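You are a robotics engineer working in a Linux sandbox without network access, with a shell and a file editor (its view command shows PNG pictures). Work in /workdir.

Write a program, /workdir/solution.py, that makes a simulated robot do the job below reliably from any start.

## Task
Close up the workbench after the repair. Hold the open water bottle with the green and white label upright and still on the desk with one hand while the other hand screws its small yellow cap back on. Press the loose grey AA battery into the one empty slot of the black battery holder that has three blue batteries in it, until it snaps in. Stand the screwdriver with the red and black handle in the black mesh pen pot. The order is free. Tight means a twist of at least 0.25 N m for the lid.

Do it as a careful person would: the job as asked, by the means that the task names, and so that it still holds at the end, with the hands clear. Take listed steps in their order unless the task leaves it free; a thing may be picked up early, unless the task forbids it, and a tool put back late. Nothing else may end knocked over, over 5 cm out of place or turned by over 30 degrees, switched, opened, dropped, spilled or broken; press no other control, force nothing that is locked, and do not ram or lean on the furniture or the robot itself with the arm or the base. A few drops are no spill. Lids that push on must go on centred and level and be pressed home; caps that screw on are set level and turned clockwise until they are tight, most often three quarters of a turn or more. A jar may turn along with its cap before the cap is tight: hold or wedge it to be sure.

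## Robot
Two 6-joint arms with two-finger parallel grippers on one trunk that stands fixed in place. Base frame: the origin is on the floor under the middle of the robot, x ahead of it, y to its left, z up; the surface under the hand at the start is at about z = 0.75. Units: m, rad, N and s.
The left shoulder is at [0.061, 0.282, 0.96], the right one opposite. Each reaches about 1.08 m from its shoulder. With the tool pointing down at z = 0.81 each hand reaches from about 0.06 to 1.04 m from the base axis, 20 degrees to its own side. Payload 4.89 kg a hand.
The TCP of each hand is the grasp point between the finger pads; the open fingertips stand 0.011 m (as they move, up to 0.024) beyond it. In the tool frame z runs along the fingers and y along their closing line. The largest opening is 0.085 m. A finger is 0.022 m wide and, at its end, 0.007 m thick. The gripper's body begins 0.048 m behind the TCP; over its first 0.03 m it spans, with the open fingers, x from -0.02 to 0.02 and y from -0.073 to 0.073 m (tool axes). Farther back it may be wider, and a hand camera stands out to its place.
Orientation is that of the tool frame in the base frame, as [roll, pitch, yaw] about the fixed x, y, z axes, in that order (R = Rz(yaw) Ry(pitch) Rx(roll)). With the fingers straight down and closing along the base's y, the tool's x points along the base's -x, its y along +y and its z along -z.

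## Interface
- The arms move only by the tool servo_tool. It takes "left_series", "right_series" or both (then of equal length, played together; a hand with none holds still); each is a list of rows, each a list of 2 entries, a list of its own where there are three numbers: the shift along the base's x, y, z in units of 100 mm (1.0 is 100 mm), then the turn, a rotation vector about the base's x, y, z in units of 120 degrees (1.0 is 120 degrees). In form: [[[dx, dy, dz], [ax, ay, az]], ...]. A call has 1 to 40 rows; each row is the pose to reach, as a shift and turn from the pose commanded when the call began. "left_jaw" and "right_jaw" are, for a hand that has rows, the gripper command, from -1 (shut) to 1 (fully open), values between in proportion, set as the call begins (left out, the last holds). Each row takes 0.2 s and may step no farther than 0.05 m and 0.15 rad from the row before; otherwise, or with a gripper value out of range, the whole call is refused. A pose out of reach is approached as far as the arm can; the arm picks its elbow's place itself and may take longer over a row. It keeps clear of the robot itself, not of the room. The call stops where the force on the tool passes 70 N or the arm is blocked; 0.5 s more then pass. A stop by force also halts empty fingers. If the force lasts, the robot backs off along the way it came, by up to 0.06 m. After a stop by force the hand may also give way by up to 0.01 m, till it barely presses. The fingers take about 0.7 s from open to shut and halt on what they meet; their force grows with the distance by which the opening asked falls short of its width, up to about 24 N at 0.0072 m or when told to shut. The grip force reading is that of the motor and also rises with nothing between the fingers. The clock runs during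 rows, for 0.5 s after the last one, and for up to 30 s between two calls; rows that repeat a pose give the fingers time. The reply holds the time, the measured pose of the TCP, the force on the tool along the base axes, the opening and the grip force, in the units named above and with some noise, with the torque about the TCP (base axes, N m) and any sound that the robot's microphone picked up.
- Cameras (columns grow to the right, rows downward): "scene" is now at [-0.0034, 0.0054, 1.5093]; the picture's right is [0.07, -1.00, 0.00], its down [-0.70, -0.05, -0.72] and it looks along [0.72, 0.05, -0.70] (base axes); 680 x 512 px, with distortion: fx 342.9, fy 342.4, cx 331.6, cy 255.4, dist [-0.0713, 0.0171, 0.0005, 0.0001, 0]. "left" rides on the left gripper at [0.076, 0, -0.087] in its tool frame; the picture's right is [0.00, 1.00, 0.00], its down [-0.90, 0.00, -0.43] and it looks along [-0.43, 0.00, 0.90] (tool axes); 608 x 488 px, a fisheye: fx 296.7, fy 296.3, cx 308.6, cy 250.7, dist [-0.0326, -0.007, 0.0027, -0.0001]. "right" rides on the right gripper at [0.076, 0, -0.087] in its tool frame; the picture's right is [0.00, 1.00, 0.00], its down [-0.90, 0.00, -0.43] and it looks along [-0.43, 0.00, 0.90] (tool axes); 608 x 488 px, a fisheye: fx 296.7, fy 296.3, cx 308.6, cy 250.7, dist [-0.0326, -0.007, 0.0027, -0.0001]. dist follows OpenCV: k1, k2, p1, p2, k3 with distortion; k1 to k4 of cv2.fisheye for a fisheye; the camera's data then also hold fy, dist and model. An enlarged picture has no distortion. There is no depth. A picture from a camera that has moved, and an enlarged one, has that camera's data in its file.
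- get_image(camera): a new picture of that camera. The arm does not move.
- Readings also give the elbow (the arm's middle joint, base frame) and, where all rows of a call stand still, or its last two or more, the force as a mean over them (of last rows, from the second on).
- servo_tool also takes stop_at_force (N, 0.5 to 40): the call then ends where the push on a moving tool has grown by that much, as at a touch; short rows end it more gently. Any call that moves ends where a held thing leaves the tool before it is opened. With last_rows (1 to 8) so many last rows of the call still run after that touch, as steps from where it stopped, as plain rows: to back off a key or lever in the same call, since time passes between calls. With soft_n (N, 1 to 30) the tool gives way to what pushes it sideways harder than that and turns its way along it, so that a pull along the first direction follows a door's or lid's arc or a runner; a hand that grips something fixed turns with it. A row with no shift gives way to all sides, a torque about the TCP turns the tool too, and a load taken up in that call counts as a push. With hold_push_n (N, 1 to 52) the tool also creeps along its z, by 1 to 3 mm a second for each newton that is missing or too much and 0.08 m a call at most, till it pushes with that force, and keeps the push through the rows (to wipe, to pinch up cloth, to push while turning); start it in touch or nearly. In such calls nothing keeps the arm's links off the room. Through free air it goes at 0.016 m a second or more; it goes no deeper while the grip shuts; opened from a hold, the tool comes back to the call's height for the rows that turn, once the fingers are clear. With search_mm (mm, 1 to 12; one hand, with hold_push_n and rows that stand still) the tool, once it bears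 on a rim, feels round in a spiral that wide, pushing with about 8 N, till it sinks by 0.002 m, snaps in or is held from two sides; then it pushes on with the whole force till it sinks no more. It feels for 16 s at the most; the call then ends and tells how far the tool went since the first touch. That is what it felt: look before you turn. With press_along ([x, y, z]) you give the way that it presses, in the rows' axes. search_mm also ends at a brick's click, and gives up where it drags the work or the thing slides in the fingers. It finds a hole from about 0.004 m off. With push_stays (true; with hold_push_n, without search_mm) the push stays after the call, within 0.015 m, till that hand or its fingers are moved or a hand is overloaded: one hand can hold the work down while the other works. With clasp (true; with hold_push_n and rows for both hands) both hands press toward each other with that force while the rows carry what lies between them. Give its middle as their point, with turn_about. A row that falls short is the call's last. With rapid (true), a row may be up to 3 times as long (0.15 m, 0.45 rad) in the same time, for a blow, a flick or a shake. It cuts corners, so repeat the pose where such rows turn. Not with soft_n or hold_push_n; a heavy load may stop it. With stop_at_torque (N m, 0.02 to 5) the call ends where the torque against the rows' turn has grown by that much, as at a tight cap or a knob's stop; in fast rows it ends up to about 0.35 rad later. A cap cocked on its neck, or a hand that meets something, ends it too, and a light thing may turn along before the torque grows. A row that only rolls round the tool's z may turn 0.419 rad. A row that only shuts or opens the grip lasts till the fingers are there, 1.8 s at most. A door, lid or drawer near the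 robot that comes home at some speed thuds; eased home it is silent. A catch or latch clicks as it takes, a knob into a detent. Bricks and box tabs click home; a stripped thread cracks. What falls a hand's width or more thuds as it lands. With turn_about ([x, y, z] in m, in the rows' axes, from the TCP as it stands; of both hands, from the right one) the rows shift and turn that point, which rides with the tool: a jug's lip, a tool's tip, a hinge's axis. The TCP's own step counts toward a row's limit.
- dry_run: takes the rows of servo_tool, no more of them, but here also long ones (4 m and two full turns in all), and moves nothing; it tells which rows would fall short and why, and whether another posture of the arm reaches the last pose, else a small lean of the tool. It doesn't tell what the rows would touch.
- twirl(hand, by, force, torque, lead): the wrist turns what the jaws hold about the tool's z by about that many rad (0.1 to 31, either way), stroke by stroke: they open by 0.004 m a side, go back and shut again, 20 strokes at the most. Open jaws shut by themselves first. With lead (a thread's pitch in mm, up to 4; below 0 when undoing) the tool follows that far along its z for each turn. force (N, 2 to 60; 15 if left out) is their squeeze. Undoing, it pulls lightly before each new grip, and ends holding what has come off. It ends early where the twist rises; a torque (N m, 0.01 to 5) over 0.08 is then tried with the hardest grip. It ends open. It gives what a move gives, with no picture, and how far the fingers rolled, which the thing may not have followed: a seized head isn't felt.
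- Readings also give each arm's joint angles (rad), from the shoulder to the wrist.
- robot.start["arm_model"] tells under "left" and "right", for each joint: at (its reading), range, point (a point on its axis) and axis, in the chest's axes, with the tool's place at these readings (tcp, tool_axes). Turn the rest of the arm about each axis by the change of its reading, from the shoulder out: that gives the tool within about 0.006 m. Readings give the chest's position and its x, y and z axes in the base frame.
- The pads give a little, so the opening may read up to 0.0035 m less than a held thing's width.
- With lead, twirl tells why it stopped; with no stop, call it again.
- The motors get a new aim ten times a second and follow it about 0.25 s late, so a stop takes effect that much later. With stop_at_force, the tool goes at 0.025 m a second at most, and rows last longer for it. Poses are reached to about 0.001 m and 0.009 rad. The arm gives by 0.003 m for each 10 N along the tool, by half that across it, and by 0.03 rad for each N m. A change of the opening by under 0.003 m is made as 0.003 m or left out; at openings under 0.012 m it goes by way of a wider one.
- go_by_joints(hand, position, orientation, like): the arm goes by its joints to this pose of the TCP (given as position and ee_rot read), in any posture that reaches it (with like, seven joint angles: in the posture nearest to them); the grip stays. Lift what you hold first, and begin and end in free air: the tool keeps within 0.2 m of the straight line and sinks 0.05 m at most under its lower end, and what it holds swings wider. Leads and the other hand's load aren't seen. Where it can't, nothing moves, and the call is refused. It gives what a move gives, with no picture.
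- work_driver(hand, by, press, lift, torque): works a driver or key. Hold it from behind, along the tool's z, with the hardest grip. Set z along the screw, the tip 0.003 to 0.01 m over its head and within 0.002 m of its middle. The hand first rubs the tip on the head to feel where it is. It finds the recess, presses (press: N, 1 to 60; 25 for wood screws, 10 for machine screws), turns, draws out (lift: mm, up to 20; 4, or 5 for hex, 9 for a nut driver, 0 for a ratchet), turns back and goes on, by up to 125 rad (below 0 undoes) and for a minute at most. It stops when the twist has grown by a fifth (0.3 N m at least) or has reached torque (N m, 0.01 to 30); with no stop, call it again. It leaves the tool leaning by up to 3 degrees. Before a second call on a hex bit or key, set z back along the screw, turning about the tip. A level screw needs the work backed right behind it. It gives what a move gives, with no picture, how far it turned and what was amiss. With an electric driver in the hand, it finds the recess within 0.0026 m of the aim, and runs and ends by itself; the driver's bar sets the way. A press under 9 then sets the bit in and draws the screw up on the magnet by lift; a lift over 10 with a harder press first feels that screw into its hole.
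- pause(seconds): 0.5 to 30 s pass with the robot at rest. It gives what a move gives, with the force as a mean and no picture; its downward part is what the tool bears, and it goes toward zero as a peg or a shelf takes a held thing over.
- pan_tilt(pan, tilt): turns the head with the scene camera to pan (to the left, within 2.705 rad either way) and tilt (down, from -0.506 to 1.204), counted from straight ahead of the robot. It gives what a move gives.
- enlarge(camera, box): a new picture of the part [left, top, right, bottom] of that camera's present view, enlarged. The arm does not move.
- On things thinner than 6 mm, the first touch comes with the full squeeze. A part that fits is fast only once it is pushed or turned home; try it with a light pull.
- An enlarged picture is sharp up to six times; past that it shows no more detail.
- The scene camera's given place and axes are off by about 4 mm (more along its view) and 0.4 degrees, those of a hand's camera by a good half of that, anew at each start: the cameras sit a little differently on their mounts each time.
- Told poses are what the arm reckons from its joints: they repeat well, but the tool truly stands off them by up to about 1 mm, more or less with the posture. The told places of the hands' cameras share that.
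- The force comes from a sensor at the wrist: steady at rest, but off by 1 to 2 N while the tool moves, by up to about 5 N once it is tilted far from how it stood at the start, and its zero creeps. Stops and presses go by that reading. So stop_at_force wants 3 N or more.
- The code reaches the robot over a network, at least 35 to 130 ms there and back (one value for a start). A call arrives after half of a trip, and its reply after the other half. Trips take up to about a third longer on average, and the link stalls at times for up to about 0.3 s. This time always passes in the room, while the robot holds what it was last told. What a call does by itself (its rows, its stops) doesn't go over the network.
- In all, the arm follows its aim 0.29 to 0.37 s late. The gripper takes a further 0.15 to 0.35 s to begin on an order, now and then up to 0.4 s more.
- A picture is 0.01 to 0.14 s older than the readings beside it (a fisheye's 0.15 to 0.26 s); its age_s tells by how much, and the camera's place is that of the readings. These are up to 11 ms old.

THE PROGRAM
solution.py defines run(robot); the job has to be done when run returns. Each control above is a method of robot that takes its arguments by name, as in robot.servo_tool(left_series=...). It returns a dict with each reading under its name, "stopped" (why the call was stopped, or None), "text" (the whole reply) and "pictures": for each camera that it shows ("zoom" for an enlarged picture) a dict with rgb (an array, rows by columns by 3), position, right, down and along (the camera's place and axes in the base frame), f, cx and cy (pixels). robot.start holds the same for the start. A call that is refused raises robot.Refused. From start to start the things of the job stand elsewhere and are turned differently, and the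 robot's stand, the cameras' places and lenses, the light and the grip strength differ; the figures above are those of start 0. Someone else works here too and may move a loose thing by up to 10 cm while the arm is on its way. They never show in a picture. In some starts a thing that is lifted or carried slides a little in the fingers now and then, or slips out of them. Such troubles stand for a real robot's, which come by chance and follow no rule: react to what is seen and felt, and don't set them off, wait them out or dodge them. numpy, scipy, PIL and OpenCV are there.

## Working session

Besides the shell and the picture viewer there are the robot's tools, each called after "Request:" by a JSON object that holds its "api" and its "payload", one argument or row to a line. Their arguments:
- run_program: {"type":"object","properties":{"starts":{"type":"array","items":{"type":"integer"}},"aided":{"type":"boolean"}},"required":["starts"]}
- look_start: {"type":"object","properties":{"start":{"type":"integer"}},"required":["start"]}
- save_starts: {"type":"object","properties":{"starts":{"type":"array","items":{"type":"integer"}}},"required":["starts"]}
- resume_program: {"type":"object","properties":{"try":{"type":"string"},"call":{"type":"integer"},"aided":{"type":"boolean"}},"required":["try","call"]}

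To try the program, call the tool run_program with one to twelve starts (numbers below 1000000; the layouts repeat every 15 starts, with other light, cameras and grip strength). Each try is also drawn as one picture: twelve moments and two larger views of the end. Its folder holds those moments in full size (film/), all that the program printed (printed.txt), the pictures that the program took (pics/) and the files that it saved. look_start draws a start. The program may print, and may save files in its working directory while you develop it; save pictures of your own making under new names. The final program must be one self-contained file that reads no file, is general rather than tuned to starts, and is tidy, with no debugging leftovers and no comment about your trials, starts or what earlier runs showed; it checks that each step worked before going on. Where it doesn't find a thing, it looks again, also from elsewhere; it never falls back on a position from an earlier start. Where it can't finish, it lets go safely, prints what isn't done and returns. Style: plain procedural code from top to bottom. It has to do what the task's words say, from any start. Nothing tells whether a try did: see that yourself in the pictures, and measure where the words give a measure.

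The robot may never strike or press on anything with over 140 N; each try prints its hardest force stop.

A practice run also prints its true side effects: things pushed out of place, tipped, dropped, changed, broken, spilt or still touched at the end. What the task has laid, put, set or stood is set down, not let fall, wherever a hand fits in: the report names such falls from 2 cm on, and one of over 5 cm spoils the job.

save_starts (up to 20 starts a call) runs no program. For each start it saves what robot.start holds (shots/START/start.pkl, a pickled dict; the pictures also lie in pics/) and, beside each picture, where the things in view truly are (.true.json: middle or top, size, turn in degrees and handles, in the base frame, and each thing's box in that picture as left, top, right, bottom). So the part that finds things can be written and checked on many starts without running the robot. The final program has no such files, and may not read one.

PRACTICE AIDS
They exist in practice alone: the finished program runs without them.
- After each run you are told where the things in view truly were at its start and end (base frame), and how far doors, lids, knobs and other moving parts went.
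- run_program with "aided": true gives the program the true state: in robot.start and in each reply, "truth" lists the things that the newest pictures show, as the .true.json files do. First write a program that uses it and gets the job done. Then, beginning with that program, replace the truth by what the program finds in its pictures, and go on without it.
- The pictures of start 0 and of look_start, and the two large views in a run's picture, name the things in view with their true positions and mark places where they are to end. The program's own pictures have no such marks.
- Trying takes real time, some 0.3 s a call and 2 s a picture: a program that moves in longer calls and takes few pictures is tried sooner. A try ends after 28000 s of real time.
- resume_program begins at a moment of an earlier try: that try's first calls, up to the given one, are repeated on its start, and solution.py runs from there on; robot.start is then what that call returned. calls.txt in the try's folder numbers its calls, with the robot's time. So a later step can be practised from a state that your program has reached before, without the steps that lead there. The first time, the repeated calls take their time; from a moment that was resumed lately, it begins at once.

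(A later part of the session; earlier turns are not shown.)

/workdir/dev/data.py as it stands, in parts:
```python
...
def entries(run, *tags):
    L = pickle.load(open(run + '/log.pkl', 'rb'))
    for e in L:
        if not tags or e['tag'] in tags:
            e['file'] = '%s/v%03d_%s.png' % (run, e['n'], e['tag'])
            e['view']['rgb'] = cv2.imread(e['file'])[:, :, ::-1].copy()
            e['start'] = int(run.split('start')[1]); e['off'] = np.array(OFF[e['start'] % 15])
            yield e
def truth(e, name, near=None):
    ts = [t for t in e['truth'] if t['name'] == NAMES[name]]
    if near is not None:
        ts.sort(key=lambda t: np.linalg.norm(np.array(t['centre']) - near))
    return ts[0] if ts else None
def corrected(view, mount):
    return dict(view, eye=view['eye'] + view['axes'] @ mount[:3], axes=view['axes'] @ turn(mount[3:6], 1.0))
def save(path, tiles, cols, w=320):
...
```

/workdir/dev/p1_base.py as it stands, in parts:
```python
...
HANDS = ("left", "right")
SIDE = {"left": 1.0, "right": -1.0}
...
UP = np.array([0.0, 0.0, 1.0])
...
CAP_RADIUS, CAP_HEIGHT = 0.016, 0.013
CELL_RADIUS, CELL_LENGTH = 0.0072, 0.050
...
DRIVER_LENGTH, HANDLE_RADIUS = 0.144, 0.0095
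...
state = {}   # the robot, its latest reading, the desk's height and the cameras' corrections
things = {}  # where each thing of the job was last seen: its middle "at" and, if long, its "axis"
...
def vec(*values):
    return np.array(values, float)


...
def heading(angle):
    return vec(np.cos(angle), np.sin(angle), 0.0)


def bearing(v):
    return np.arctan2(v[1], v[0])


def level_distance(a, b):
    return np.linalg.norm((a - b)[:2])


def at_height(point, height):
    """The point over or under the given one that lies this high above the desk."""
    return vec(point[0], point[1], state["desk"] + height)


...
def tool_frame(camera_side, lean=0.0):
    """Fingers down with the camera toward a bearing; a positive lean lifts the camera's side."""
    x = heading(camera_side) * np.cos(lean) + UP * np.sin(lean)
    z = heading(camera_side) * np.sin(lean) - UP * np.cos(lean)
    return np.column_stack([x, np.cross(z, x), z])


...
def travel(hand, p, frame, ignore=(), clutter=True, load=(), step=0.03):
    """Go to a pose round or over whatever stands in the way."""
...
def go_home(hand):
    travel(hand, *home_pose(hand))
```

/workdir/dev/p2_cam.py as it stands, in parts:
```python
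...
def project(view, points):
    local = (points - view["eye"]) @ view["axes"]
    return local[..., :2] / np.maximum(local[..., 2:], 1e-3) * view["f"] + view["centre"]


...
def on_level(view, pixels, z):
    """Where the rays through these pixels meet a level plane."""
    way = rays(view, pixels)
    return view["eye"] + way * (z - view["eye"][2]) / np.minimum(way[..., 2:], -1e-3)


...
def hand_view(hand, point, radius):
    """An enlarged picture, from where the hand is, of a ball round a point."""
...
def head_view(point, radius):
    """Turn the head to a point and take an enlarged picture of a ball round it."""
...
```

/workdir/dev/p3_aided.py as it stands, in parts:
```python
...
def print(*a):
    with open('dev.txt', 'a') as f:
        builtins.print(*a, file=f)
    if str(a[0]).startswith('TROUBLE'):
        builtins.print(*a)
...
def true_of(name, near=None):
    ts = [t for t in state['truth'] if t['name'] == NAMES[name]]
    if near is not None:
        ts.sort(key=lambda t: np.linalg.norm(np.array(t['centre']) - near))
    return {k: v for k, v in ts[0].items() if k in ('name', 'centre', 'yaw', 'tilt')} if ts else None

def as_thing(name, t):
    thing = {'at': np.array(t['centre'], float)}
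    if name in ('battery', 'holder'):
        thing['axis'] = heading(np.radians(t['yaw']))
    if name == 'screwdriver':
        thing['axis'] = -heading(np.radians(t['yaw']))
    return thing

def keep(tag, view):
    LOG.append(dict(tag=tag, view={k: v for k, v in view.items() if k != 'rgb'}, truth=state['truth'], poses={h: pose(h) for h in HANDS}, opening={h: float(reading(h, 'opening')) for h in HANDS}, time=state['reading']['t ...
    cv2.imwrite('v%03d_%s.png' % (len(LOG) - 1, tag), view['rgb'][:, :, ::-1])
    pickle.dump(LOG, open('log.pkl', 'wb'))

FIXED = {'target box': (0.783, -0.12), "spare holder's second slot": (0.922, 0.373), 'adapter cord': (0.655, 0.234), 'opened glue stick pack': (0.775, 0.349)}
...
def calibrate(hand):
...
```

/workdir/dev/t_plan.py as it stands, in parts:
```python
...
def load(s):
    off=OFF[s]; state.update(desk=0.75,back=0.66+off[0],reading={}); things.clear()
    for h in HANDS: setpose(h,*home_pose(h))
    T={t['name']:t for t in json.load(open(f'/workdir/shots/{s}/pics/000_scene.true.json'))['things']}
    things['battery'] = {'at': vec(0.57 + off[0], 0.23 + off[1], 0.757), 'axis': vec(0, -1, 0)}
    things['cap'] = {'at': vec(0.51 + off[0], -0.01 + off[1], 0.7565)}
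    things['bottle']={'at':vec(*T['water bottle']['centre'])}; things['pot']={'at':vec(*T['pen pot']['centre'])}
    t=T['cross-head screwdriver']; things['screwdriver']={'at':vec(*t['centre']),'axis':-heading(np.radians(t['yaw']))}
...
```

```bash
cd /workdir && cat > dev/p3_see.py <<'E'


# ---------------------------------------------------------------- finding things in a picture


def ramp(values, zero, one):
    return np.clip((values - zero) / (one - zero), 0, 1)


def colours(view):
    """Maps of how much each pixel has of the colours that tell the things apart."""
    if "colours" not in view:
        logs = np.log(cv2.GaussianBlur(view["rgb"].astype(np.float32), (0, 0), 0.8) + 6)
        a, b = logs[..., 0] - logs[..., 1], logs[..., 2] - logs[..., 1]
        green = ramp(-(a + b) / 2, -0.05, 0.08) * ramp(a, 0.28, 0.16)
        red = ramp(a, 0.5, 0.8) * ramp(b, -0.45, -0.25)
        plain = ramp(a, 0.5, 0.4) * ramp(b, -0.36, -0.26) * ramp(b, 0.2, 0.12)
        view["colours"] = {
            "yellow": ramp(b, -0.3, -0.65) * ramp(a, 0.65, 0.5) * ramp(a, -0.2, -0.05),
            "red": red, "green": green, "blue": ramp(b + np.maximum(a - 0.25, 0), 0.0, 0.45),
            "plain": plain, "wood": plain * ramp(a - b, 0.1, 0.22),
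            "pale": np.maximum(plain * ramp(a - b, 0.4, 0.25), green),
            "grey": np.maximum(ramp(a - b, 0.6, 0.0), 0.8 * green),
            "dark": ramp(logs[..., 1], 5.5, 2.5)}
    return view["colours"]


def sample(view, image, points):
    """An image's values where these points show; NaN outside the picture."""
    pixels = project(view, points).astype(np.float32).reshape(len(points), -1, 2)
    return cv2.remap(image, pixels, None, cv2.INTER_LINEAR, borderValue=np.nan).reshape(points.shape[:-1])


def level_map(view, image, middle, count, pitch, height):
    """An image laid flat on a level plane, count cells to each side of a point: rows along y, columns along x."""
    middle = at_height(middle, height)
    steps = np.arange(-count, count + 1) * pitch
    xs, ys = np.meshgrid(middle[0] + steps, middle[1] + steps)
    blur = 0.35 * pitch * view["f"][0] / np.linalg.norm(middle - view["eye"])
    return sample(view, cv2.GaussianBlur(image, (0, 0), blur), np.dstack([xs, ys, np.full_like(xs, middle[2])]))


def ring(inner, outer):
    return lambda u, v: np.clip(np.minimum(np.hypot(u, v) - inner, outer - np.hypot(u, v)), -9, 9)


def boxes(*limits):
    return lambda u, v: np.max([np.min([u - u0, u1 - u, v - v0, v1 - v], axis=0) for u0, u1, v0, v1 in limits], axis=0)


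# What each thing looks like, in mm along its axis (u) and to the left of it (v). Each mark is
# a colour, a height over the desk, where it is, where it is not, and the contrast to expect.
BLUE_CELLS = [(-24.5, 24.5, v - 6.5, v + 6.5) for v in (14.9, -14.9, -29.8)]
MARKS = {
    "cap": [("yellow", 7, ring(-9, 17.5), None, 0.9), ("yellow", 7, ring(-9, 17.5), ring(19, 26), 0.7),
            ("plain", 0, ring(28, 36), None, 0.5)],
    "bottle": [("yellow", 200, ring(13.3, 16), ring(17.5, 22), 0.5), ("yellow", 200, ring(13.3, 16), ring(-9, 8), 0.5),
               ("pale", 90, ring(-9, 30), None, 0.6)],
    "pot": [("grey", 4, ring(-9, 38), ring(42, 48), 0.25), ("dark", 4, ring(-9, 38), ring(42, 48), 0.12),
            ("dark", 96, ring(38.3, 40.5), ring(42, 45), 0.1), ("pale", 4, ring(-9, 36), None, 0.6)],
    "screwdriver": [("red", 15, boxes((-55, -18, -7, 7)), boxes((-85, -60, -9, 9), (-2, 20, -9, 9)), 0.35),
                    ("dark", 10, boxes((-70, -15, 0, 9.5), (-15, 4, 0, 7)), boxes((-70, 4, 12, 17)), 0.2),
                    ("dark", 10, boxes((-70, -15, -9.5, 0), (-15, 4, -7, 0)), boxes((-70, 4, -17, -12)), 0.2),
                    ("dark", 10, boxes((-70, -58, -7, 7), (-8, 4, -7, 7)), boxes((-83, -73, -7, 7), (6, 16, -7, 7)), 0.2),
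                    ("grey", 9, boxes((8, 70, -1.5, 1.5)), boxes((8, 70, 3, 6), (8, 70, -6, -3)), 0.15)],
    "battery": [("green", 11, boxes((-24, 24, -7, 7)), boxes((-34, 34, 9, 15), (-34, 34, -15, -9)), 0.2),
                ("grey", 7, boxes((-24, 24, 0, 7.2)), boxes((-24, 24, 7.6, 13)), 0.25),
                ("grey", 7, boxes((-24, 24, -7.2, 0)), boxes((-24, 24, -13, -7.6)), 0.25),
                ("grey", 13, boxes((14, 24.5, -4, 4)), boxes((24.5, 32, -4, 4)), 0.25),
                ("grey", 13, boxes((-24.5, -14, -4, 4)), boxes((-32, -24.5, -4, 4)), 0.25),
                ("plain", 0, ring(30, 40), None, 0.5)],
    "holder": [("blue", 16, boxes(BLUE_CELLS[0]), boxes((-24, 24, -7, 7)), 0.5),
               ("blue", 16, boxes(BLUE_CELLS[1]), boxes((-24, 24, -7, 7)), 0.5),
               ("blue", 16, boxes(BLUE_CELLS[2]), boxes((-24, 24, -42, -38), (-24, 24, 23, 27)), 0.4),
               ("blue", 18, boxes(*BLUE_CELLS), boxes((24.5, 29, -36, 21)), 0.45),
               ("blue", 18, boxes(*BLUE_CELLS), boxes((-29, -24.5, -36, 21)), 0.45)]}
SPAN = {"cap": 0.037, "bottle": 0.031, "pot": 0.049, "screwdriver": 0.087, "battery": 0.041, "holder": 0.05}
TURNS = {"screwdriver": 360, "battery": 180, "holder": 360}


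def best_match(view, name, middle, reach, pitch, angles):
    """The place and angle within reach of a point where a thing's marks fit best, and how well (0 to 1)."""
    cells, border = int(reach / pitch) + 1, int(SPAN[name] / pitch) + 1
    flats = [np.nan_to_num(level_map(view, colours(view)[colour], middle, cells + border, pitch, height / 1000))
             for colour, height, *_ in MARKS[name]]
    seen = np.isfinite(level_map(view, colours(view)["dark"], middle, cells + border, pitch, MARKS[name][0][1] / 1000))
    whole = cv2.blur(seen.astype(np.float32), (border + 1, border + 1)) > 0.99
    xs, ys = np.meshgrid(*[np.arange(-border, border + 1) * pitch * 1000] * 2)
    best = (0.0, middle, 0.0)
    for angle in angles:
        u, v = xs * np.cos(angle) + ys * np.sin(angle), ys * np.cos(angle) - xs * np.sin(angle)
        fit = whole.astype(np.float32)
        for flat, (_, _, inside, outside, contrast) in zip(flats, MARKS[name]):
            areas = [ramp(shape(u, v), -500 * pitch, 500 * pitch) for shape in (inside, outside) if shape]
            kernel = sum(sign * area / area.sum() for sign, area in zip((1, -1), areas))
            fit *= np.tanh(np.maximum(cv2.filter2D(flat, -1, kernel), 0) * (1.5 / contrast))
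        _, peak, _, (column, row) = cv2.minMaxLoc(fit[border:-border, border:-border])
        if peak > best[0]:
            best = (peak, middle + pitch * vec(column - cells, row - cells, 0), angle)
    return best[0] ** (1 / len(MARKS[name])), best[1], best[2]


def detect(view, name, middle, reach):
    """The best find of a thing within reach of a point: how sure it is, and its place and axis."""
    angles = np.radians(np.arange(0, TURNS.get(name, 1), 8))
    sure, at, angle = best_match(view, name, middle, reach, 0.0015, angles)
    if sure > 0.25:
        for pitch, spread in ((0.0006, 2.0), (0.0003, 0.6)):
            angles = angle + np.radians(spread * np.arange(-3, 4)) if name in TURNS else [0.0]
            sure, at, angle = best_match(view, name, at, 6 * pitch, pitch, angles)
    height = {"cap": CAP_HEIGHT / 2, "battery": CELL_RADIUS, "screwdriver": HANDLE_RADIUS, "holder": 0.012}
    return sure, {"at": at_height(at, height.get(name, 0.0)), "axis": heading(angle) if name in TURNS else UP}
E
cat >> dev/data.py <<'E'
exec(open('/workdir/dev/p3_see.py').read())
def true_pose(e, name):
    """Where the thing lies in the untouched scene of this view."""
    off = vec(*e['off'], 0)
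    if name == 'holder': return vec(0.9217, 0.3727, 0.76) + off, 122
    if name == 'battery':
        t = truth(e, name, vec(0.57, 0.23, 0.757) + off)
        if t is None or t['centre'][2] > 0.7585 or t['centre'][0] > 0.66 + off[0]: return vec(0.57, 0.23, 0.757) + off, -90
    t = truth(e, name, vec(0.57, 0.23, 0.757) + off if name == 'battery' else None)
    if t is None: return (vec(0.51, -0.01, 0.7565) + off, 0) if name == 'cap' else (None, None)
    return np.array(t['centre'], float), t['yaw'] + 180 * (name == 'screwdriver')
E
cat > /tmp/ev.py <<'E'
exec(open('/workdir/dev/data.py').read())
import time
M = pickle.load(open('/tmp/mounts.pkl','rb'))
names = sys.argv[1].split(',')
for name in names:
  for kind in sys.argv[2].split(','):
    out=[]
    t0=time.time(); n=0
    for run in sorted(glob.glob('/workdir/runs/007_*')):
        for e in entries(run, *({'near': ['near_'+name], 'wide': ['wide_'+name], 'survey': ['survey'], 'cal': ['cal_left','cal_right']}[kind])):
            cam=e['view']['camera']; v = corrected(e['view'], M[run, cam]) if cam!='scene' else e['view']
            if cam!='scene': state['desk']=0.75+M[run,cam][6]
            else: state['desk']=0.75
            at, yaw = true_pose(e, name)
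            if at is None: continue
            px = project(v, at_height(at, MARKS[name][0][1]/1000)); h,w = v['rgb'].shape[:2]
            vis = 25<px[0]<w-25 and 25<px[1]<h-25
            mid = at+vec(.004,-.003,0) if kind in('near','wide') else on_level(v, v['centre'], .75+MARKS[name][0][1]/1000)
            s, th = detect(v, name, mid, {'near':0.015,'wide':0.12}.get(kind,0.3)); n+=1
            d = (th['at']-at)[:2]*1000; da = (np.degrees(bearing(th['axis']))-yaw+90*(1+(name!='battery')))%(180*(1+(name!='battery')))-90*(1+(name!='battery'))
            tag='%d.%d'%(e['start'],e['n'])
            if np.linalg.norm(d)<15: out.append('%s:%.2f(%.1f,%.1f%s)'%(tag,s,*d,',%.0f'%da if name in TURNS else ''))
            elif vis: out.append('%s:MISS%.2f'%(tag,s))
            elif s>0.35: out.append('%s:false%.2f'%(tag,s))
    print(name, kind, '%.1fs'%((time.time()-t0)/max(n,1)), ' '.join(out))
E
python /tmp/ev.py cap,bottle,pot,screwdriver,battery,holder near,wide,survey
```

```text
cap near 0.1s 0.16:0.96(-0.2,-0.0) 1.16:0.96(-0.2,-0.6) 6.16:0.96(0.1,0.0) 7.16:0.95(-1.7,0.3) 8.16:0.96(0.1,-0.3) 9.16:0.95(0.4,0.3)
cap wide 0.1s 0.15:0.96(-0.2,-0.3) 1.15:0.96(-0.2,-0.9) 6.15:0.96(0.1,0.0) 7.15:0.96(-1.7,0.6) 8.15:0.96(0.4,-0.3) 9.15:0.96(0.4,0.3)
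cap survey 0.1s 0.0:MISS0.73 0.1:0.96(12.9,5.2) 0.2:false0.89 1.0:MISS0.96 1.1:0.96(-12.9,-7.0) 1.2:false0.92 6.0:0.96(1.1,3.8) 6.1:0.94(-3.2,7.7) 6.2:false0.90 7.0:0.96(-6.2,0.5) 7.1:0.95(-2.9,-4.2) 7.2:false0.88 8.0:0.96(1.3,0.1) 8.1:0.96(2.4,-0.6) 8.2:false0.90 9.0:0.96(-7.7,-1.6) 9.1:0.96(-2.1,-6.3) 9.2:false0.89
bottle near 0.0s 0.14:0.93(-0.8,-1.2) 0.19:0.00(4.0,-3.0) 0.20:0.92(-0.5,-0.9) 1.14:0.89(-0.5,-1.2) 1.19:0.00(4.0,-3.0) 1.20:0.88(-0.5,-0.9) 6.14:0.91(-0.8,-0.3) 7.14:0.86(-1.7,-0.9) 7.19:0.00(4.0,-3.0) 7.20:0.82(-2.0,-1.2) 8.14:0.91(-0.8,-0.9) 8.19:0.00(4.0,-3.0) 8.20:0.91(-0.5,-0.6) 9.14:0.90(-0.8,0.0) 9.19:0.00(4.0,-3.0) 9.20:0.82(0.7,1.2)
bottle wide 0.1s 0.13:0.94(-1.1,-1.2) 0.18:MISS0.57 1.13:0.90(-0.8,-1.8) 1.18:MISS0.55 6.13:0.91(-0.8,-0.6) 7.13:0.61(-1.7,-0.6) 7.18:0.04(5.5,10.5) 8.13:0.90(-0.8,-1.2) 8.18:0.75(-0.8,0.3) 9.13:0.79(-0.8,0.0) 9.18:0.48(5.5,0.0)
bottle survey 0.1s 0.0:false0.48 0.1:0.90(12.2,6.6) 0.2:MISS0.94 1.0:MISS0.96 1.1:0.95(-12.9,-5.7) 1.2:false0.86 6.1:0.95(-4.7,6.4) 6.2:false0.87 7.0:false0.61 7.1:0.90(-3.1,-3.7) 7.2:false0.81 8.0:0.92(2.0,0.7) 8.1:0.92(3.2,-0.3) 8.2:false0.84 9.0:false0.45 9.1:0.98(-3.8,-6.2) 9.2:false0.87
pot near 0.1s 0.37:0.80(-2.9,-2.4) 0.42:0.89(-1.4,0.0) 1.37:0.84(-0.2,1.2) 1.42:0.00(4.0,-3.0) 1.44:0.00(4.0,-3.0) 8.37:0.76(0.7,1.5) 8.42:0.00(4.0,-3.0) 9.37:0.83(1.0,1.5) 9.42:0.00(4.0,-3.0)
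pot wide 0.1s 0.36:MISS0.86 0.41:0.90(-1.1,0.0) 1.36:0.83(-2.9,-0.9) 1.43:false0.64 8.36:0.76(1.0,2.1) 8.41:false0.79 9.36:0.82(1.0,1.8) 9.41:MISS0.63
pot survey 0.2s 0.0:0.87(11.2,-5.8) 0.1:MISS0.87 0.2:false0.90 1.0:MISS0.93 1.1:false0.82 1.2:false0.88 6.0:0.91(2.4,7.4) 6.1:false0.84 6.2:false0.80 7.0:0.91(-5.4,1.1) 7.1:false0.83 7.2:false0.83 8.0:0.87(3.2,-2.6) 8.1:false0.87 8.2:false0.86 9.0:0.91(-6.8,-0.4) 9.1:false0.80 9.2:false0.81
screwdriver near 1.9s 0.39:0.98(-0.5,1.5,-1) 1.39:0.98(0.1,1.2,0) 8.39:0.97(0.7,0.3,-1) 9.39:0.98(0.4,2.4,1)
screwdriver wide 2.2s 0.38:0.98(-0.8,2.4,-1) 1.38:0.98(0.4,0.6,-0) 8.38:0.98(1.3,0.3,-1) 9.38:0.97(0.4,2.1,1)
screwdriver survey 2.9s 0.0:0.94(12.6,-3.5,0) 0.2:false0.82 1.0:MISS0.95 1.1:false0.76 1.2:false0.87 6.0:0.96(1.1,6.8,-2) 6.1:MISS0.84 6.2:false0.89 7.0:0.94(-5.1,1.7,3) 7.1:MISS0.80 7.2:false0.90 8.0:0.97(-0.1,2.9,-1) 8.1:false0.81 8.2:false0.86 9.0:0.96(-7.6,-0.3,2) 9.1:MISS0.86 9.2:false0.86
battery near 0.5s 0.29:0.97(-0.2,-0.6,1) 1.29:0.95(-0.5,-0.6,-1) 7.29:0.97(0.1,0.9,1) 7.31:0.92(-0.8,-0.9,-1) 8.29:0.98(-0.5,-1.5,1) 9.29:0.98(-0.2,0.3,1)
battery wide 0.7s 0.28:0.94(-0.5,-0.3,-1) 1.28:0.91(-0.8,-0.3,-1) 7.28:0.95(0.1,0.6,1) 7.30:0.89(-1.7,-0.3,-1) 8.28:0.96(-0.5,-1.2,1) 9.28:0.98(-0.5,0.9,1)
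battery survey 1.5s 0.0:false0.77 0.1:MISS0.91 0.2:MISS0.95 1.0:false0.75 1.1:MISS0.93 1.2:false0.97 6.0:false0.95 6.1:0.96(-3.9,6.2,5) 6.2:false0.94 7.0:false0.83 7.1:MISS0.90 7.2:false0.96 8.0:false0.81 8.1:0.95(2.6,1.8,5) 8.2:false0.97 9.0:false0.82 9.1:0.97(-2.8,-6.1,6) 9.2:false0.96
holder near 0.7s 0.27:0.96(-1.1,-1.2,-1) 0.31:0.99(-1.4,-0.3,-1) 1.27:0.93(-0.2,-0.3,0) 1.31:0.98(-1.7,2.1,0) 7.27:0.91(-0.2,-0.6,0) 8.27:0.93(-0.5,-0.3,0) 8.31:0.98(-2.9,1.5,-1) 9.27:0.93(-0.2,0.0,0) 9.31:0.97(-1.4,2.4,0)
holder wide 1.0s 0.26:0.91(-1.4,-1.5,0) 1.26:0.85(-1.1,-0.6,0) 7.26:0.85(-1.1,-0.9,-1) 8.26:0.87(-0.8,-0.9,1) 9.26:0.87(-0.8,-0.3,1)
holder survey 2.5s 0.0:false0.85 0.1:false0.43 0.2:MISS0.81 1.0:false0.83 1.1:MISS0.79 1.2:MISS0.83 6.0:false0.86 6.1:MISS0.79 6.2:MISS0.80 7.0:false0.86 7.1:MISS0.76 7.2:MISS0.75 8.0:false0.82 8.1:MISS0.78 8.2:MISS0.77 9.0:false0.83 9.1:MISS0.79 9.2:MISS0.77
```

```bash
cd /workdir && cat >> dev/data.py <<'E'
def responses(view, name, at, angle, pitch=0.0005):
    border = int(SPAN[name] / pitch) + 1
    xs, ys = np.meshgrid(*[np.arange(-border, border + 1) * pitch * 1000] * 2)
    u, v = xs * np.cos(angle) + ys * np.sin(angle), ys * np.cos(angle) - xs * np.sin(angle)
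    out = []
    for colour, height, inside, outside, c in MARKS[name]:
        flat = np.nan_to_num(level_map(view, colours(view)[colour], at, border, pitch, height / 1000))
        A = flat[inside(u, v) > 0]
        if outside:
            B = flat[outside(u, v) > 0]
            d = A.mean() - B.mean()
            out.append((d, d / np.sqrt(d * d + 2 * A.var() + 2 * B.var() + 1e-9)))
        else: out.append((A.mean(), 1))
    return np.array(out)
def crop(view, at, height, r=0.06):
    c = project(view, at_height(at, height)); k = int(r * view['f'][0] / np.linalg.norm(at_height(at, height) - view['eye']))
    return cv2.resize(cv2.getRectSubPix(view['rgb'], (2 * k, 2 * k), (float(c[0]), float(c[1]))), (160, 160), interpolation=cv2.INTER_CUBIC)
E
cat > /tmp/ev2.py <<'E'
exec(open('/workdir/dev/data.py').read())
M = pickle.load(open('/tmp/mounts.pkl','rb'))
np.set_printoptions(precision=2, suppress=True, linewidth=200)
T=[]
for name in MARKS:
    R={'near':[], 'head':[], 'false':[]}; F=[]
    for run in sorted(glob.glob('/workdir/runs/007_*')):
        for e in entries(run, 'survey', 'near_'+name):
            cam=e['view']['camera']; v = corrected(e['view'], M[run, cam]) if cam!='scene' else e['view']
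            at, yaw = true_pose(e, name)
            if at is None: continue
            if cam=='scene' and run[-1] in '079':
                s, th = detect(v, name, on_level(v, v['centre'], .75+MARKS[name][0][1]/1000), 0.3)
                if level_distance(th['at'], at)>0.03 and s>0.5:
                    R['false'].append(responses(v,name,th['at'],bearing(th['axis']))); F.append((s,crop(v,th['at'],MARKS[name][0][1]/1000)))
            s, th = detect(v, name, at, 0.02)
            if s>0.5: R['head' if cam=='scene' else 'near'].append(responses(v,name,th['at'],bearing(th['axis'])))
    for k,r in R.items():
        if r: r=np.array(r); print(name,k,len(r),'resp', np.percentile(r[:,:,0],15,axis=0), np.median(r[:,:,0],axis=0), 'ncc', np.median(r[:,:,1],axis=0))
    F.sort(key=lambda f:-f[0]); T+= [f[1] for f in F[:6]]+[np.zeros((160,160,3),np.uint8)]*(6-len(F[:6]))
save('/tmp/m1.png',T,12,130)
E
python /tmp/ev2.py
```

```text
cap near 6 resp [0.91 0.89 1.  ] [0.92 0.91 1.  ] ncc [1.   0.93 1.  ]
cap head 12 resp [0.92 0.89 1.  ] [0.96 0.93 1.  ] ncc [1.   0.97 1.  ]
cap false 4 resp [0.67 0.44 0.5 ] [0.9  0.57 0.54] ncc [1.   0.63 1.  ]
bottle near 11 resp [0.34 0.38 0.57] [0.46 0.48 0.81] ncc [0.6  0.63 1.  ]
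bottle head 9 resp [0.43 0.45 0.97] [0.51 0.52 1.  ] ncc [0.7  0.71 1.  ]
bottle false 3 resp [0.17 0.45 0.46] [0.32 0.68 0.67] ncc [0.36 0.71 1.  ]
pot near 5 resp [0.23 0.04 0.09 0.94] [0.25 0.05 0.12 0.99] ncc [0.82 0.3  0.53 1.  ]
pot head 7 resp [0.23 0.07 0.12 0.93] [0.25 0.09 0.13 1.  ] ncc [0.8  0.41 0.47 1.  ]
pot false 5 resp [0.19 0.12 0.04 0.88] [0.22 0.15 0.05 0.93] ncc [0.39 0.4  0.19 1.  ]
screwdriver near 4 resp [0.55 0.26 0.23 0.27 0.34] [0.59 0.3  0.26 0.29 0.36] ncc [0.66 0.86 0.85 0.84 0.89]
screwdriver head 9 resp [0.26 0.16 0.18 0.09 0.21] [0.41 0.21 0.2  0.28 0.28] ncc [0.55 0.79 0.75 0.74 0.87]
screwdriver false 5 resp [0.24 0.12 0.21 0.16 0.1 ] [0.27 0.13 0.25 0.17 0.17] ncc [0.45 0.44 0.71 0.48 0.3 ]
battery near 6 resp [0.27 0.21 0.28 0.36 0.29 1.  ] [0.28 0.27 0.32 0.37 0.4  1.  ] ncc [0.47 0.85 0.9  0.92 0.96 1.  ]
battery head 7 resp [0.16 0.25 0.21 0.22 0.3  0.99] [0.2  0.32 0.25 0.27 0.32 1.  ] ncc [0.5  0.87 0.79 0.9  0.9  1.  ]
battery false 7 resp [0.09 0.14 0.19 0.26 0.2  0.63] [0.23 0.21 0.29 0.33 0.31 0.74] ncc [0.36 0.49 0.43 0.65 0.8  1.  ]
holder near 9 resp [0.51 0.55 0.4  0.54 0.54] [0.62 0.65 0.5  0.62 0.58] ncc [0.85 0.86 0.77 0.84 0.83]
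holder head 3 resp [0.11 0.19 0.16 0.25 0.27] [0.12 0.25 0.25 0.3  0.29] ncc [0.24 0.49 0.35 0.59 0.58]
holder false 8 resp [0.18 0.41 0.32 0.26 0.26] [0.34 0.49 0.42 0.39 0.29] ncc [0.46 0.64 0.52 0.5  0.39]
```

```bash
cd /workdir && cat > /tmp/x.py <<'E'

def run(robot):
    state.update(robot=robot, reading=robot.start, desk=0.75, back=0.45,
                 mount={camera: np.zeros(6) for camera in HANDS + ("scene",)})
    for hand in HANDS:
        go_home(hand)
    truth = {}
    for x, y in ((0.40, -0.5), (0.40, -0.1), (0.40, 0.3), (0.72, 0.3), (0.72, -0.1), (0.72, -0.5)):
        keep('survey', head_view(at_height((x, y), 0.0), 0.24))
    t = [t for t in state['robot'].start['truth'] if t['name'] in FIXED][0]
    off = np.round((np.array(t['centre'][:2]) - FIXED[t['name']]) * 20) / 20
    state['back'] = 0.66 + off[0]
    for name in ('bottle', 'pot', 'screwdriver'):
        things[name] = as_thing(name, true_of(name))
    for hand in HANDS:
        calibrate(hand)
        for y in (0.12, 0.42):
            travel(hand, at_height((state['back'] + 0.02, y * SIDE[hand]), 0.36), tool_frame(np.pi))
            for x in (-0.13, 0.22):
                keep('tour', hand_view(hand, at_height((state['back'] + x, y * SIDE[hand]), 0.0), 0.22))
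        go_home(hand)
E
cat dev/p1_base.py dev/p2_cam.py dev/p3_aided.py /tmp/x.py > solution.py
```

```text
(no output)
```

Request:
{"api": "run_program", "payload": {
  "starts": [17,18,19,20,22,25,26,28],
  "aided": true
}}

```text
start 17: the program ran to its end; ended at 89 s after 51 calls; force stops 0; side effects: none; picture: runs/015_start17/film.png
truly, at the start (base frame, m): water bottle middle [0.578, -0.053, 0.856], turned -10.0 degrees; cross-head screwdriver middle [0.487, -0.337, 0.759], turned -113.0 degrees; pen pot middle [0.608, -0.229, 0.799], turned 9.0 degrees; AA battery middle [0.57, 0.23, 0.757], turned -90.0 degrees; test button middle [0.716, -0.335, 0.771], slid to -0.0 (shut 0.0, open 0.002); target box middle [0.783, -0.12, 0.851], turned -90.0 degrees; battery tester middle [0.725, -0.335, 0.767], turned -90.0 degrees; adapter cord middle [0.655, 0.234, 0.752]
truly, at the end (base frame, m): water bottle middle [0.578, -0.053, 0.856], turned -10.0 degrees; cross-head screwdriver middle [0.487, -0.337, 0.759], turned -113.0 degrees; pen pot middle [0.608, -0.229, 0.799], turned 9.0 degrees; near flywheel middle [0.726, 0.574, 0.9], turned to -0.0 degrees (shut 0.0, open 360.0); jumper wire middle [0.707, 0.507, 0.833]; AA battery middle [0.57, 0.23, 0.757], turned -90.0 degrees; jumper wire middle [0.715, 0.491, 0.83]
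truly, parts that move: test button slides from 0 (shut) to 2 (open) mm: -0 at the start, -0 to -0 on the way, -0 at the end; near flywheel turns from 0 (shut) to 360 (open) degrees: -0 at the start, -0 to -0 on the way, -0 at the end; far flywheel turns from 0 (shut) to 360 (open) degrees: -0 at the start, -0 to -0 on the way, -0 at the end; launcher turret turns from 0 (shut) to 30 (open) degrees: 0 at the start, 0 to 0 on the way, 0 at the end; tester needle turns from 0 (shut) to 84 (open) degrees: 0 at the start, 0 to 0 on the way, 0 at the end

start 18: the program ran to its end; ended at 97 s after 51 calls; force stops 0; side effects: none; picture: runs/015_start18/film.png
truly, at the start (base frame, m): water bottle middle [0.456, -0.107, 0.856], turned -147.0 degrees; spare holder's second slot middle [0.772, 0.372, 0.76], turned 122.0 degrees; cross-head screwdriver middle [0.304, -0.224, 0.759], turned -113.0 degrees; pen pot middle [0.456, -0.355, 0.799], turned 117.0 degrees; target box middle [0.633, -0.12, 0.851], turned -90.0 degrees; test button middle [0.566, -0.335, 0.771], slid to -0.0 (shut 0.0, open 0.002); battery tester middle [0.575, -0.335, 0.767], turned -90.0 degrees; 9 volt adapter middle [0.572, 0.045, 0.776], turned -90.0 degrees; battery charger middle [0.72, -0.335, 0.766], turned -90.0 degrees; rechargeable AA battery middle [0.56, -0.43, 0.761], turned 0.0 degrees; adapter cord middle [0.505, 0.234, 0.752]; rechargeable AA battery middle [0.56, -0.45, 0.761], turned 0.0 degrees; glue gun middle [0.675, 0.145, 0.771], turned -78.0 degrees; AA battery middle [0.56, -0.47, 0.761], turned 0.0 degrees; AA battery middle [0.42, 0.23, 0.757], turned -90.0 degrees; hot glue stick middle [0.618, 0.311, 0.763], turned -16.0 degrees
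truly, at the end (base frame, m): water bottle middle [0.456, -0.107, 0.856], turned -147.0 degrees; spare holder's second slot middle [0.772, 0.372, 0.76], turned 122.0 degrees; cross-head screwdriver middle [0.304, -0.224, 0.759], turned -113.0 degrees; pen pot middle [0.456, -0.355, 0.799], turned 117.0 degrees; near flywheel middle [0.576, 0.574, 0.9], turned to -0.0 degrees (shut 0.0, open 360.0); jumper wire middle [0.565, 0.491, 0.83]; jumper wire middle [0.557, 0.507, 0.833]; far flywheel middle [0.681, 0.574, 0.902], turned to -0.0 degrees (shut 0.0, open 360.0); test button middle [0.566, -0.335, 0.771], slid to -0.0 (shut 0.0, open 0.002); launcher turret middle [0.628, 0.683, 0.974], turned to 0.0 degrees (shut 0.0, open 30.0); tester needle middle [0.6, -0.326, 0.772], turned to 0.0 degrees (shut 0.0, open 84.0); jumper wire middle [0.579, 0.548, 0.81]; barrel plug middle [0.532, 0.44, 0.758], turned -178.0 degrees; battery tester middle [0.575, -0.335, 0.767], turned -90.0 degrees; jumper wire middle [0.542, 0.5, 0.776]; rechargeable AA battery middle [0.56, -0.43, 0.761], turned 0.0 degrees
truly, parts that move: test button slides from 0 (shut) to 2 (open) mm: -0 at the start, -0 to -0 on the way, -0 at the end; near flywheel turns from 0 (shut) to 360 (open) degrees: -0 at the start, -0 to -0 on the way, -0 at the end; far flywheel turns from 0 (shut) to 360 (open) degrees: -0 at the start, -0 to -0 on the way, -0 at the end; launcher turret turns from 0 (shut) to 30 (open) degrees: 0 at the start, 0 to 0 on the way, 0 at the end; tester needle turns from 0 (shut) to 84 (open) degrees: 0 at the start, 0 to 0 on the way, 0 at the end

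start 19: the program ran to its end; ended at 95 s after 51 calls; force stops 0; side effects: none; picture: runs/015_start19/film.png
truly, at the start (base frame, m): water bottle middle [0.3, 0.112, 0.856], turned 91.0 degrees; spare holder's second slot middle [0.772, 0.322, 0.76], turned 122.0 degrees; cross-head screwdriver middle [0.289, -0.295, 0.759], turned 99.0 degrees; pen pot middle [0.396, -0.411, 0.799], turned 100.0 degrees; near flywheel middle [0.576, 0.524, 0.9], turned to -0.0 degrees (shut 0.0, open 360.0); far flywheel middle [0.681, 0.524, 0.902], turned to -0.0 degrees (shut 0.0, open 360.0); jumper wire middle [0.565, 0.441, 0.83]; target box middle [0.633, -0.17, 0.851], turned -90.0 degrees; jumper wire middle [0.557, 0.457, 0.833]; hot glue stick middle [0.618, 0.261, 0.763], turned -16.0 degrees; hot glue stick middle [0.621, 0.273, 0.763], turned -16.0 degrees; launcher turret middle [0.628, 0.633, 0.974], turned to 0.0 degrees (shut 0.0, open 30.0); hot glue stick middle [0.624, 0.285, 0.763], turned -16.0 degrees; jumper wire middle [0.596, 0.339, 0.762]; opened glue stick pack middle [0.625, 0.299, 0.76], turned -106.0 degrees; sensor lead middle [0.632, 0.414, 0.78]
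truly, at the end (base frame, m): water bottle middle [0.3, 0.112, 0.856], turned 91.0 degrees; spare holder's second slot middle [0.772, 0.322, 0.76], turned 122.0 degrees; cross-head screwdriver middle [0.289, -0.295, 0.759], turned 99.0 degrees; pen pot middle [0.396, -0.411, 0.799], turned 100.0 degrees; near flywheel middle [0.576, 0.524, 0.9], turned to -0.0 degrees (shut 0.0, open 360.0); jumper wire middle [0.557, 0.457, 0.833]; jumper wire middle [0.565, 0.441, 0.83]; launcher turret middle [0.628, 0.633, 0.974], turned to 0.0 degrees (shut 0.0, open 30.0); far flywheel middle [0.681, 0.524, 0.902], turned to -0.0 degrees (shut 0.0, open 360.0); jumper wire middle [0.579, 0.498, 0.81]; jumper wire middle [0.542, 0.45, 0.776]; test button middle [0.566, -0.385, 0.771], slid to -0.0 (shut 0.0, open 0.002); barrel plug middle [0.532, 0.39, 0.758], turned -178.0 degrees; usb plug middle [0.553, 0.441, 0.767], turned -90.0 degrees; tester needle middle [0.6, -0.376, 0.772], turned to 0.0 degrees (shut 0.0, open 84.0); jumper wire middle [0.534, 0.451, 0.763]
truly, parts that move: near flywheel turns from 0 (shut) to 360 (open) degrees: -0 at the start, -0 to -0 on the way, -0 at the end; far flywheel turns from 0 (shut) to 360 (open) degrees: -0 at the start, -0 to -0 on the way, -0 at the end; launcher turret turns from 0 (shut) to 30 (open) degrees: 0 at the start, 0 to 0 on the way, 0 at the end; test button slides from 0 (shut) to 2 (open) mm: -0 at the start, -0 to -0 on the way, -0 at the end; tester needle turns from 0 (shut) to 84 (open) degrees: 0 at the start, 0 to 0 on the way, 0 at the end

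start 20: the program ran to its end; ended at 93 s after 51 calls; force stops 0; side effects: none; picture: runs/015_start20/film.png
truly, at the start (base frame, m): water bottle middle [0.443, 0.039, 0.856], turned 134.0 degrees; spare holder's second slot middle [0.772, 0.323, 0.76], turned 122.0 degrees; cross-head screwdriver middle [0.268, -0.232, 0.759], turned 82.0 degrees; pen pot middle [0.344, -0.528, 0.799], turned 32.0 degrees; target box middle [0.633, -0.17, 0.851], turned -90.0 degrees; adapter cord middle [0.505, 0.184, 0.752]; test button middle [0.566, -0.385, 0.771], slid to -0.0 (shut 0.0, open 0.002); hot glue stick middle [0.618, 0.262, 0.763], turned -16.0 degrees; glue gun middle [0.675, 0.095, 0.771], turned -78.0 degrees; 9 volt adapter middle [0.572, -0.005, 0.776], turned -90.0 degrees; AA battery middle [0.42, 0.18, 0.757], turned -90.0 degrees; hot glue stick middle [0.621, 0.273, 0.763], turned -16.0 degrees; hot glue stick middle [0.624, 0.285, 0.763], turned -16.0 degrees; battery tester middle [0.575, -0.385, 0.767], turned -90.0 degrees; opened glue stick pack middle [0.625, 0.299, 0.76], turned -106.0 degrees; jumper wire middle [0.565, 0.441, 0.83]
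truly, at the end (base frame, m): water bottle middle [0.443, 0.039, 0.856], turned 134.0 degrees; spare holder's second slot middle [0.772, 0.323, 0.76], turned 122.0 degrees; cross-head screwdriver middle [0.268, -0.232, 0.759], turned 82.0 degrees; pen pot middle [0.344, -0.528, 0.799], turned 32.0 degrees; near flywheel middle [0.575, 0.524, 0.9], turned to -0.0 degrees (shut 0.0, open 360.0); jumper wire middle [0.557, 0.457, 0.833]; jumper wire middle [0.565, 0.441, 0.83]; launcher turret middle [0.628, 0.633, 0.974], turned to 0.0 degrees (shut 0.0, open 30.0); far flywheel middle [0.68, 0.525, 0.902], turned to -0.0 degrees (shut 0.0, open 360.0); jumper wire middle [0.579, 0.498, 0.81]; jumper wire middle [0.542, 0.45, 0.776]; test button middle [0.566, -0.385, 0.771], slid to -0.0 (shut 0.0, open 0.002); barrel plug middle [0.531, 0.391, 0.758], turned -178.0 degrees; usb plug middle [0.553, 0.441, 0.767], turned -90.0 degrees; tester needle middle [0.6, -0.376, 0.772], turned to 0.0 degrees (shut 0.0, open 84.0); jumper wire middle [0.534, 0.451, 0.763]
truly, parts that move: test button slides from 0 (shut) to 2 (open) mm: -0 at the start, -0 to -0 on the way, -0 at the end; near flywheel turns from 0 (shut) to 360 (open) degrees: -0 at the start, -0 to -0 on the way, -0 at the end; launcher turret turns from 0 (shut) to 30 (open) degrees: 0 at the start, 0 to 0 on the way, 0 at the end; far flywheel turns from 0 (shut) to 360 (open) degrees: -0 at the start, -0 to -0 on the way, -0 at the end; tester needle turns from 0 (shut) to 84 (open) degrees: 0 at the start, 0 to 0 on the way, 0 at the end

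start 22: the program ran to its end; ended at 100 s after 53 calls; force stops 0; side effects: none; picture: runs/015_start22/film.png
truly, at the start (base frame, m): water bottle middle [0.297, 0.179, 0.856], turned 107.0 degrees; spare holder's second slot middle [0.722, 0.322, 0.76], turned 122.0 degrees; cross-head screwdriver middle [0.28, -0.195, 0.759], turned 0.0 degrees; pen pot middle [0.369, -0.453, 0.799], turned 145.0 degrees; target box middle [0.583, -0.17, 0.851], turned -90.0 degrees; near flywheel middle [0.526, 0.524, 0.9], turned to -0.0 degrees (shut 0.0, open 360.0); far flywheel middle [0.631, 0.524, 0.902], turned to -0.0 degrees (shut 0.0, open 360.0); jumper wire middle [0.515, 0.441, 0.83]; jumper wire middle [0.507, 0.457, 0.833]; launcher turret middle [0.578, 0.633, 0.974], turned to 0.0 degrees (shut 0.0, open 30.0); test button middle [0.516, -0.385, 0.771], slid to -0.0 (shut 0.0, open 0.002); sensor lead middle [0.582, 0.414, 0.78]; sensor lead middle [0.584, 0.414, 0.78]; sensor lead middle [0.586, 0.414, 0.78]; hot glue stick middle [0.574, 0.285, 0.763], turned -16.0 degrees; hot glue stick middle [0.571, 0.273, 0.763], turned -16.0 degrees
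truly, at the end (base frame, m): water bottle middle [0.297, 0.179, 0.856], turned 107.0 degrees; spare holder's second slot middle [0.722, 0.322, 0.76], turned 122.0 degrees; cross-head screwdriver middle [0.28, -0.195, 0.759], turned 0.0 degrees; pen pot middle [0.369, -0.453, 0.799], turned 145.0 degrees; near flywheel middle [0.526, 0.524, 0.9], turned to -0.0 degrees (shut 0.0, open 360.0); jumper wire middle [0.507, 0.457, 0.833]; jumper wire middle [0.515, 0.441, 0.83]; far flywheel middle [0.631, 0.524, 0.902], turned to -0.0 degrees (shut 0.0, open 360.0); launcher turret middle [0.578, 0.633, 0.974], turned to 0.0 degrees (shut 0.0, open 30.0); jumper wire middle [0.529, 0.498, 0.81]; test button middle [0.516, -0.385, 0.771], slid to -0.0 (shut 0.0, open 0.002); jumper wire middle [0.492, 0.45, 0.776]; tester needle middle [0.55, -0.376, 0.772], turned to 0.0 degrees (shut 0.0, open 84.0); target box middle [0.583, -0.17, 0.851], turned -90.0 degrees; sensor lead middle [0.582, 0.414, 0.78]; sensor lead middle [0.579, 0.414, 0.779]
truly, parts that move: near flywheel turns from 0 (shut) to 360 (open) degrees: -0 at the start, -0 to -0 on the way, -0 at the end; far flywheel turns from 0 (shut) to 360 (open) degrees: -0 at the start, -0 to -0 on the way, -0 at the end; launcher turret turns from 0 (shut) to 30 (open) degrees: 0 at the start, 0 to 0 on the way, 0 at the end; test button slides from 0 (shut) to 2 (open) mm: -0 at the start, -0 to -0 on the way, -0 at the end; tester needle turns from 0 (shut) to 84 (open) degrees: 0 at the start, 0 to 0 on the way, 0 at the end

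start 25: the program ran to its end; ended at 91 s after 51 calls; force stops 0; side effects: none; picture: runs/015_start25/film.png
truly, at the start (base frame, m): water bottle middle [0.456, 0.016, 0.856], turned -28.0 degrees; spare holder's second slot middle [0.822, 0.322, 0.76], turned 122.0 degrees; cross-head screwdriver middle [0.497, -0.344, 0.759], turned -119.0 degrees; pen pot middle [0.504, -0.142, 0.799], turned 4.0 degrees; near flywheel middle [0.626, 0.524, 0.9], turned to -0.0 degrees (shut 0.0, open 360.0); jumper wire middle [0.615, 0.441, 0.83]; far flywheel middle [0.731, 0.524, 0.902], turned to -0.0 degrees (shut 0.0, open 360.0); jumper wire middle [0.607, 0.457, 0.833]; sensor lead middle [0.682, 0.414, 0.78]; sensor lead middle [0.684, 0.414, 0.78]; sensor lead middle [0.686, 0.414, 0.78]; jumper wire middle [0.646, 0.339, 0.762]; sensor lead middle [0.679, 0.414, 0.779]; launcher turret middle [0.678, 0.633, 0.974], turned to 0.0 degrees (shut 0.0, open 30.0); hot glue stick middle [0.674, 0.285, 0.763], turned -16.0 degrees; jumper wire middle [0.629, 0.498, 0.81]
truly, at the end (base frame, m): water bottle middle [0.456, 0.016, 0.856], turned -28.0 degrees; spare holder's second slot middle [0.822, 0.322, 0.76], turned 122.0 degrees; cross-head screwdriver middle [0.497, -0.344, 0.759], turned -119.0 degrees; pen pot middle [0.504, -0.142, 0.799], turned 4.0 degrees; near flywheel middle [0.626, 0.524, 0.9], turned to -0.0 degrees (shut 0.0, open 360.0); jumper wire middle [0.607, 0.457, 0.833]; jumper wire middle [0.615, 0.441, 0.83]; launcher turret middle [0.678, 0.633, 0.974], turned to 0.0 degrees (shut 0.0, open 30.0); far flywheel middle [0.731, 0.524, 0.902], turned to -0.0 degrees (shut 0.0, open 360.0); jumper wire middle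 [0.629, 0.498, 0.81]; jumper wire middle [0.592, 0.45, 0.776]; test button middle [0.616, -0.385, 0.771], slid to -0.0 (shut 0.0, open 0.002); barrel plug middle [0.582, 0.39, 0.758], turned -178.0 degrees; jumper wire middle [0.584, 0.451, 0.763]; usb plug middle [0.603, 0.441, 0.767], turned -90.0 degrees; jumper wire middle [0.602, 0.358, 0.755]
truly, parts that move: near flywheel turns from 0 (shut) to 360 (open) degrees: -0 at the start, -0 to -0 on the way, -0 at the end; far flywheel turns from 0 (shut) to 360 (open) degrees: -0 at the start, -0 to -0 on the way, -0 at the end; launcher turret turns from 0 (shut) to 30 (open) degrees: 0 at the start, 0 to 0 on the way, 0 at the end; test button slides from 0 (shut) to 2 (open) mm: -0 at the start, -0 to -0 on the way, -0 at the end; tester needle turns from 0 (shut) to 84 (open) degrees: 0 at the start, 0 to 0 on the way, 0 at the end

start 26: the program crashed; ended at 15 s after 14 calls; force stops 0; side effects: none; picture: runs/015_start26/film.png
truly, at the start (base frame, m): water bottle middle [0.441, -0.094, 0.856], turned 85.0 degrees; cross-head screwdriver middle [0.433, -0.322, 0.759], turned -45.0 degrees; pen pot middle [0.59, -0.309, 0.799], turned -33.0 degrees; AA battery middle [0.57, 0.23, 0.757], turned -90.0 degrees
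truly, at the end (base frame, m): water bottle middle [0.441, -0.094, 0.856], turned 85.0 degrees; cross-head screwdriver middle [0.433, -0.322, 0.759], turned -45.0 degrees; pen pot middle [0.59, -0.309, 0.799], turned -33.0 degrees; near flywheel middle [0.726, 0.574, 0.9], turned to -0.0 degrees (shut 0.0, open 360.0); jumper wire middle [0.707, 0.507, 0.833]; AA battery middle [0.57, 0.23, 0.757], turned -90.0 degrees; jumper wire middle [0.715, 0.491, 0.83]
truly, parts that move: near flywheel turns from 0 (shut) to 360 (open) degrees: -0 at the start, -0 to -0 on the way, -0 at the end
Traceback (most recent call last):
  File "solution.py", line 497, in run
    t = [t for t in state['robot'].start['truth'] if t['name'] in FIXED][0]
        ~~~~~~~~~~~~~~~~~~~~~~~~~~~~~~~~~~~~~~~~~~~~~~~~~~~~~~~~~~~~~~~~^^^
IndexError: list index out of range

start 28: the program ran to its end; ended at 100 s after 53 calls; force stops 0; side effects: none; picture: runs/015_start28/film.png
truly, at the start (base frame, m): water bottle middle [0.395, 0.084, 0.856], turned -179.0 degrees; spare holder's second slot middle [0.722, 0.322, 0.76], turned 122.0 degrees; cross-head screwdriver middle [0.232, -0.238, 0.759], turned 61.0 degrees; pen pot middle [0.317, -0.442, 0.799], turned -137.0 degrees; jumper wire middle [0.515, 0.441, 0.83]; jumper wire middle [0.507, 0.457, 0.833]; hot glue stick middle [0.568, 0.261, 0.763], turned -16.0 degrees; hot glue stick middle [0.571, 0.273, 0.763], turned -16.0 degrees; hot glue stick middle [0.574, 0.285, 0.763], turned -16.0 degrees; near flywheel middle [0.526, 0.524, 0.9], turned to -0.0 degrees (shut 0.0, open 360.0); jumper wire middle [0.546, 0.339, 0.762]; opened glue stick pack middle [0.575, 0.299, 0.76], turned -106.0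 degrees; adapter cord middle [0.455, 0.184, 0.752]; jumper wire middle [0.502, 0.358, 0.755]; far flywheel middle [0.631, 0.524, 0.902], turned to -0.0 degrees (shut 0.0, open 360.0); ultrasonic sensor middle [0.624, 0.355, 0.762], turned -170.0 degrees
truly, at the end (base frame, m): water bottle middle [0.395, 0.084, 0.856], turned -179.0 degrees; spare holder's second slot middle [0.722, 0.322, 0.76], turned 122.0 degrees; cross-head screwdriver middle [0.232, -0.238, 0.759], turned 61.0 degrees; pen pot middle [0.317, -0.442, 0.799], turned -137.0 degrees; near flywheel middle [0.526, 0.524, 0.9], turned to -0.0 degrees (shut 0.0, open 360.0); jumper wire middle [0.507, 0.457, 0.833]; jumper wire middle [0.515, 0.441, 0.83]; far flywheel middle [0.631, 0.524, 0.902], turned to -0.0 degrees (shut 0.0, open 360.0); launcher turret middle [0.578, 0.633, 0.974], turned to 0.0 degrees (shut 0.0, open 30.0); jumper wire middle [0.529, 0.498, 0.81]; test button middle [0.516, -0.385, 0.771], slid to -0.0 (shut 0.0, open 0.002); jumper wire middle [0.492, 0.45, 0.776]; tester needle middle [0.55, -0.376, 0.772], turned to 0.0 degrees (shut 0.0, open 84.0); target box middle [0.583, -0.17, 0.851], turned -90.0 degrees; sensor lead middle [0.582, 0.414, 0.78]; sensor lead middle [0.579, 0.414, 0.779]
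truly, parts that move: near flywheel turns from 0 (shut) to 360 (open) degrees: -0 at the start, -0 to -0 on the way, -0 at the end; far flywheel turns from 0 (shut) to 360 (open) degrees: -0 at the start, -0 to -0 on the way, -0 at the end; launcher turret turns from 0 (shut) to 30 (open) degrees: 0 at the start, 0 to 0 on the way, 0 at the end; test button slides from 0 (shut) to 2 (open) mm: -0 at the start, -0 to -0 on the way, -0 at the end; tester needle turns from 0 (shut) to 84 (open) degrees: 0 at the start, 0 to 0 on the way, 0 at the end
```

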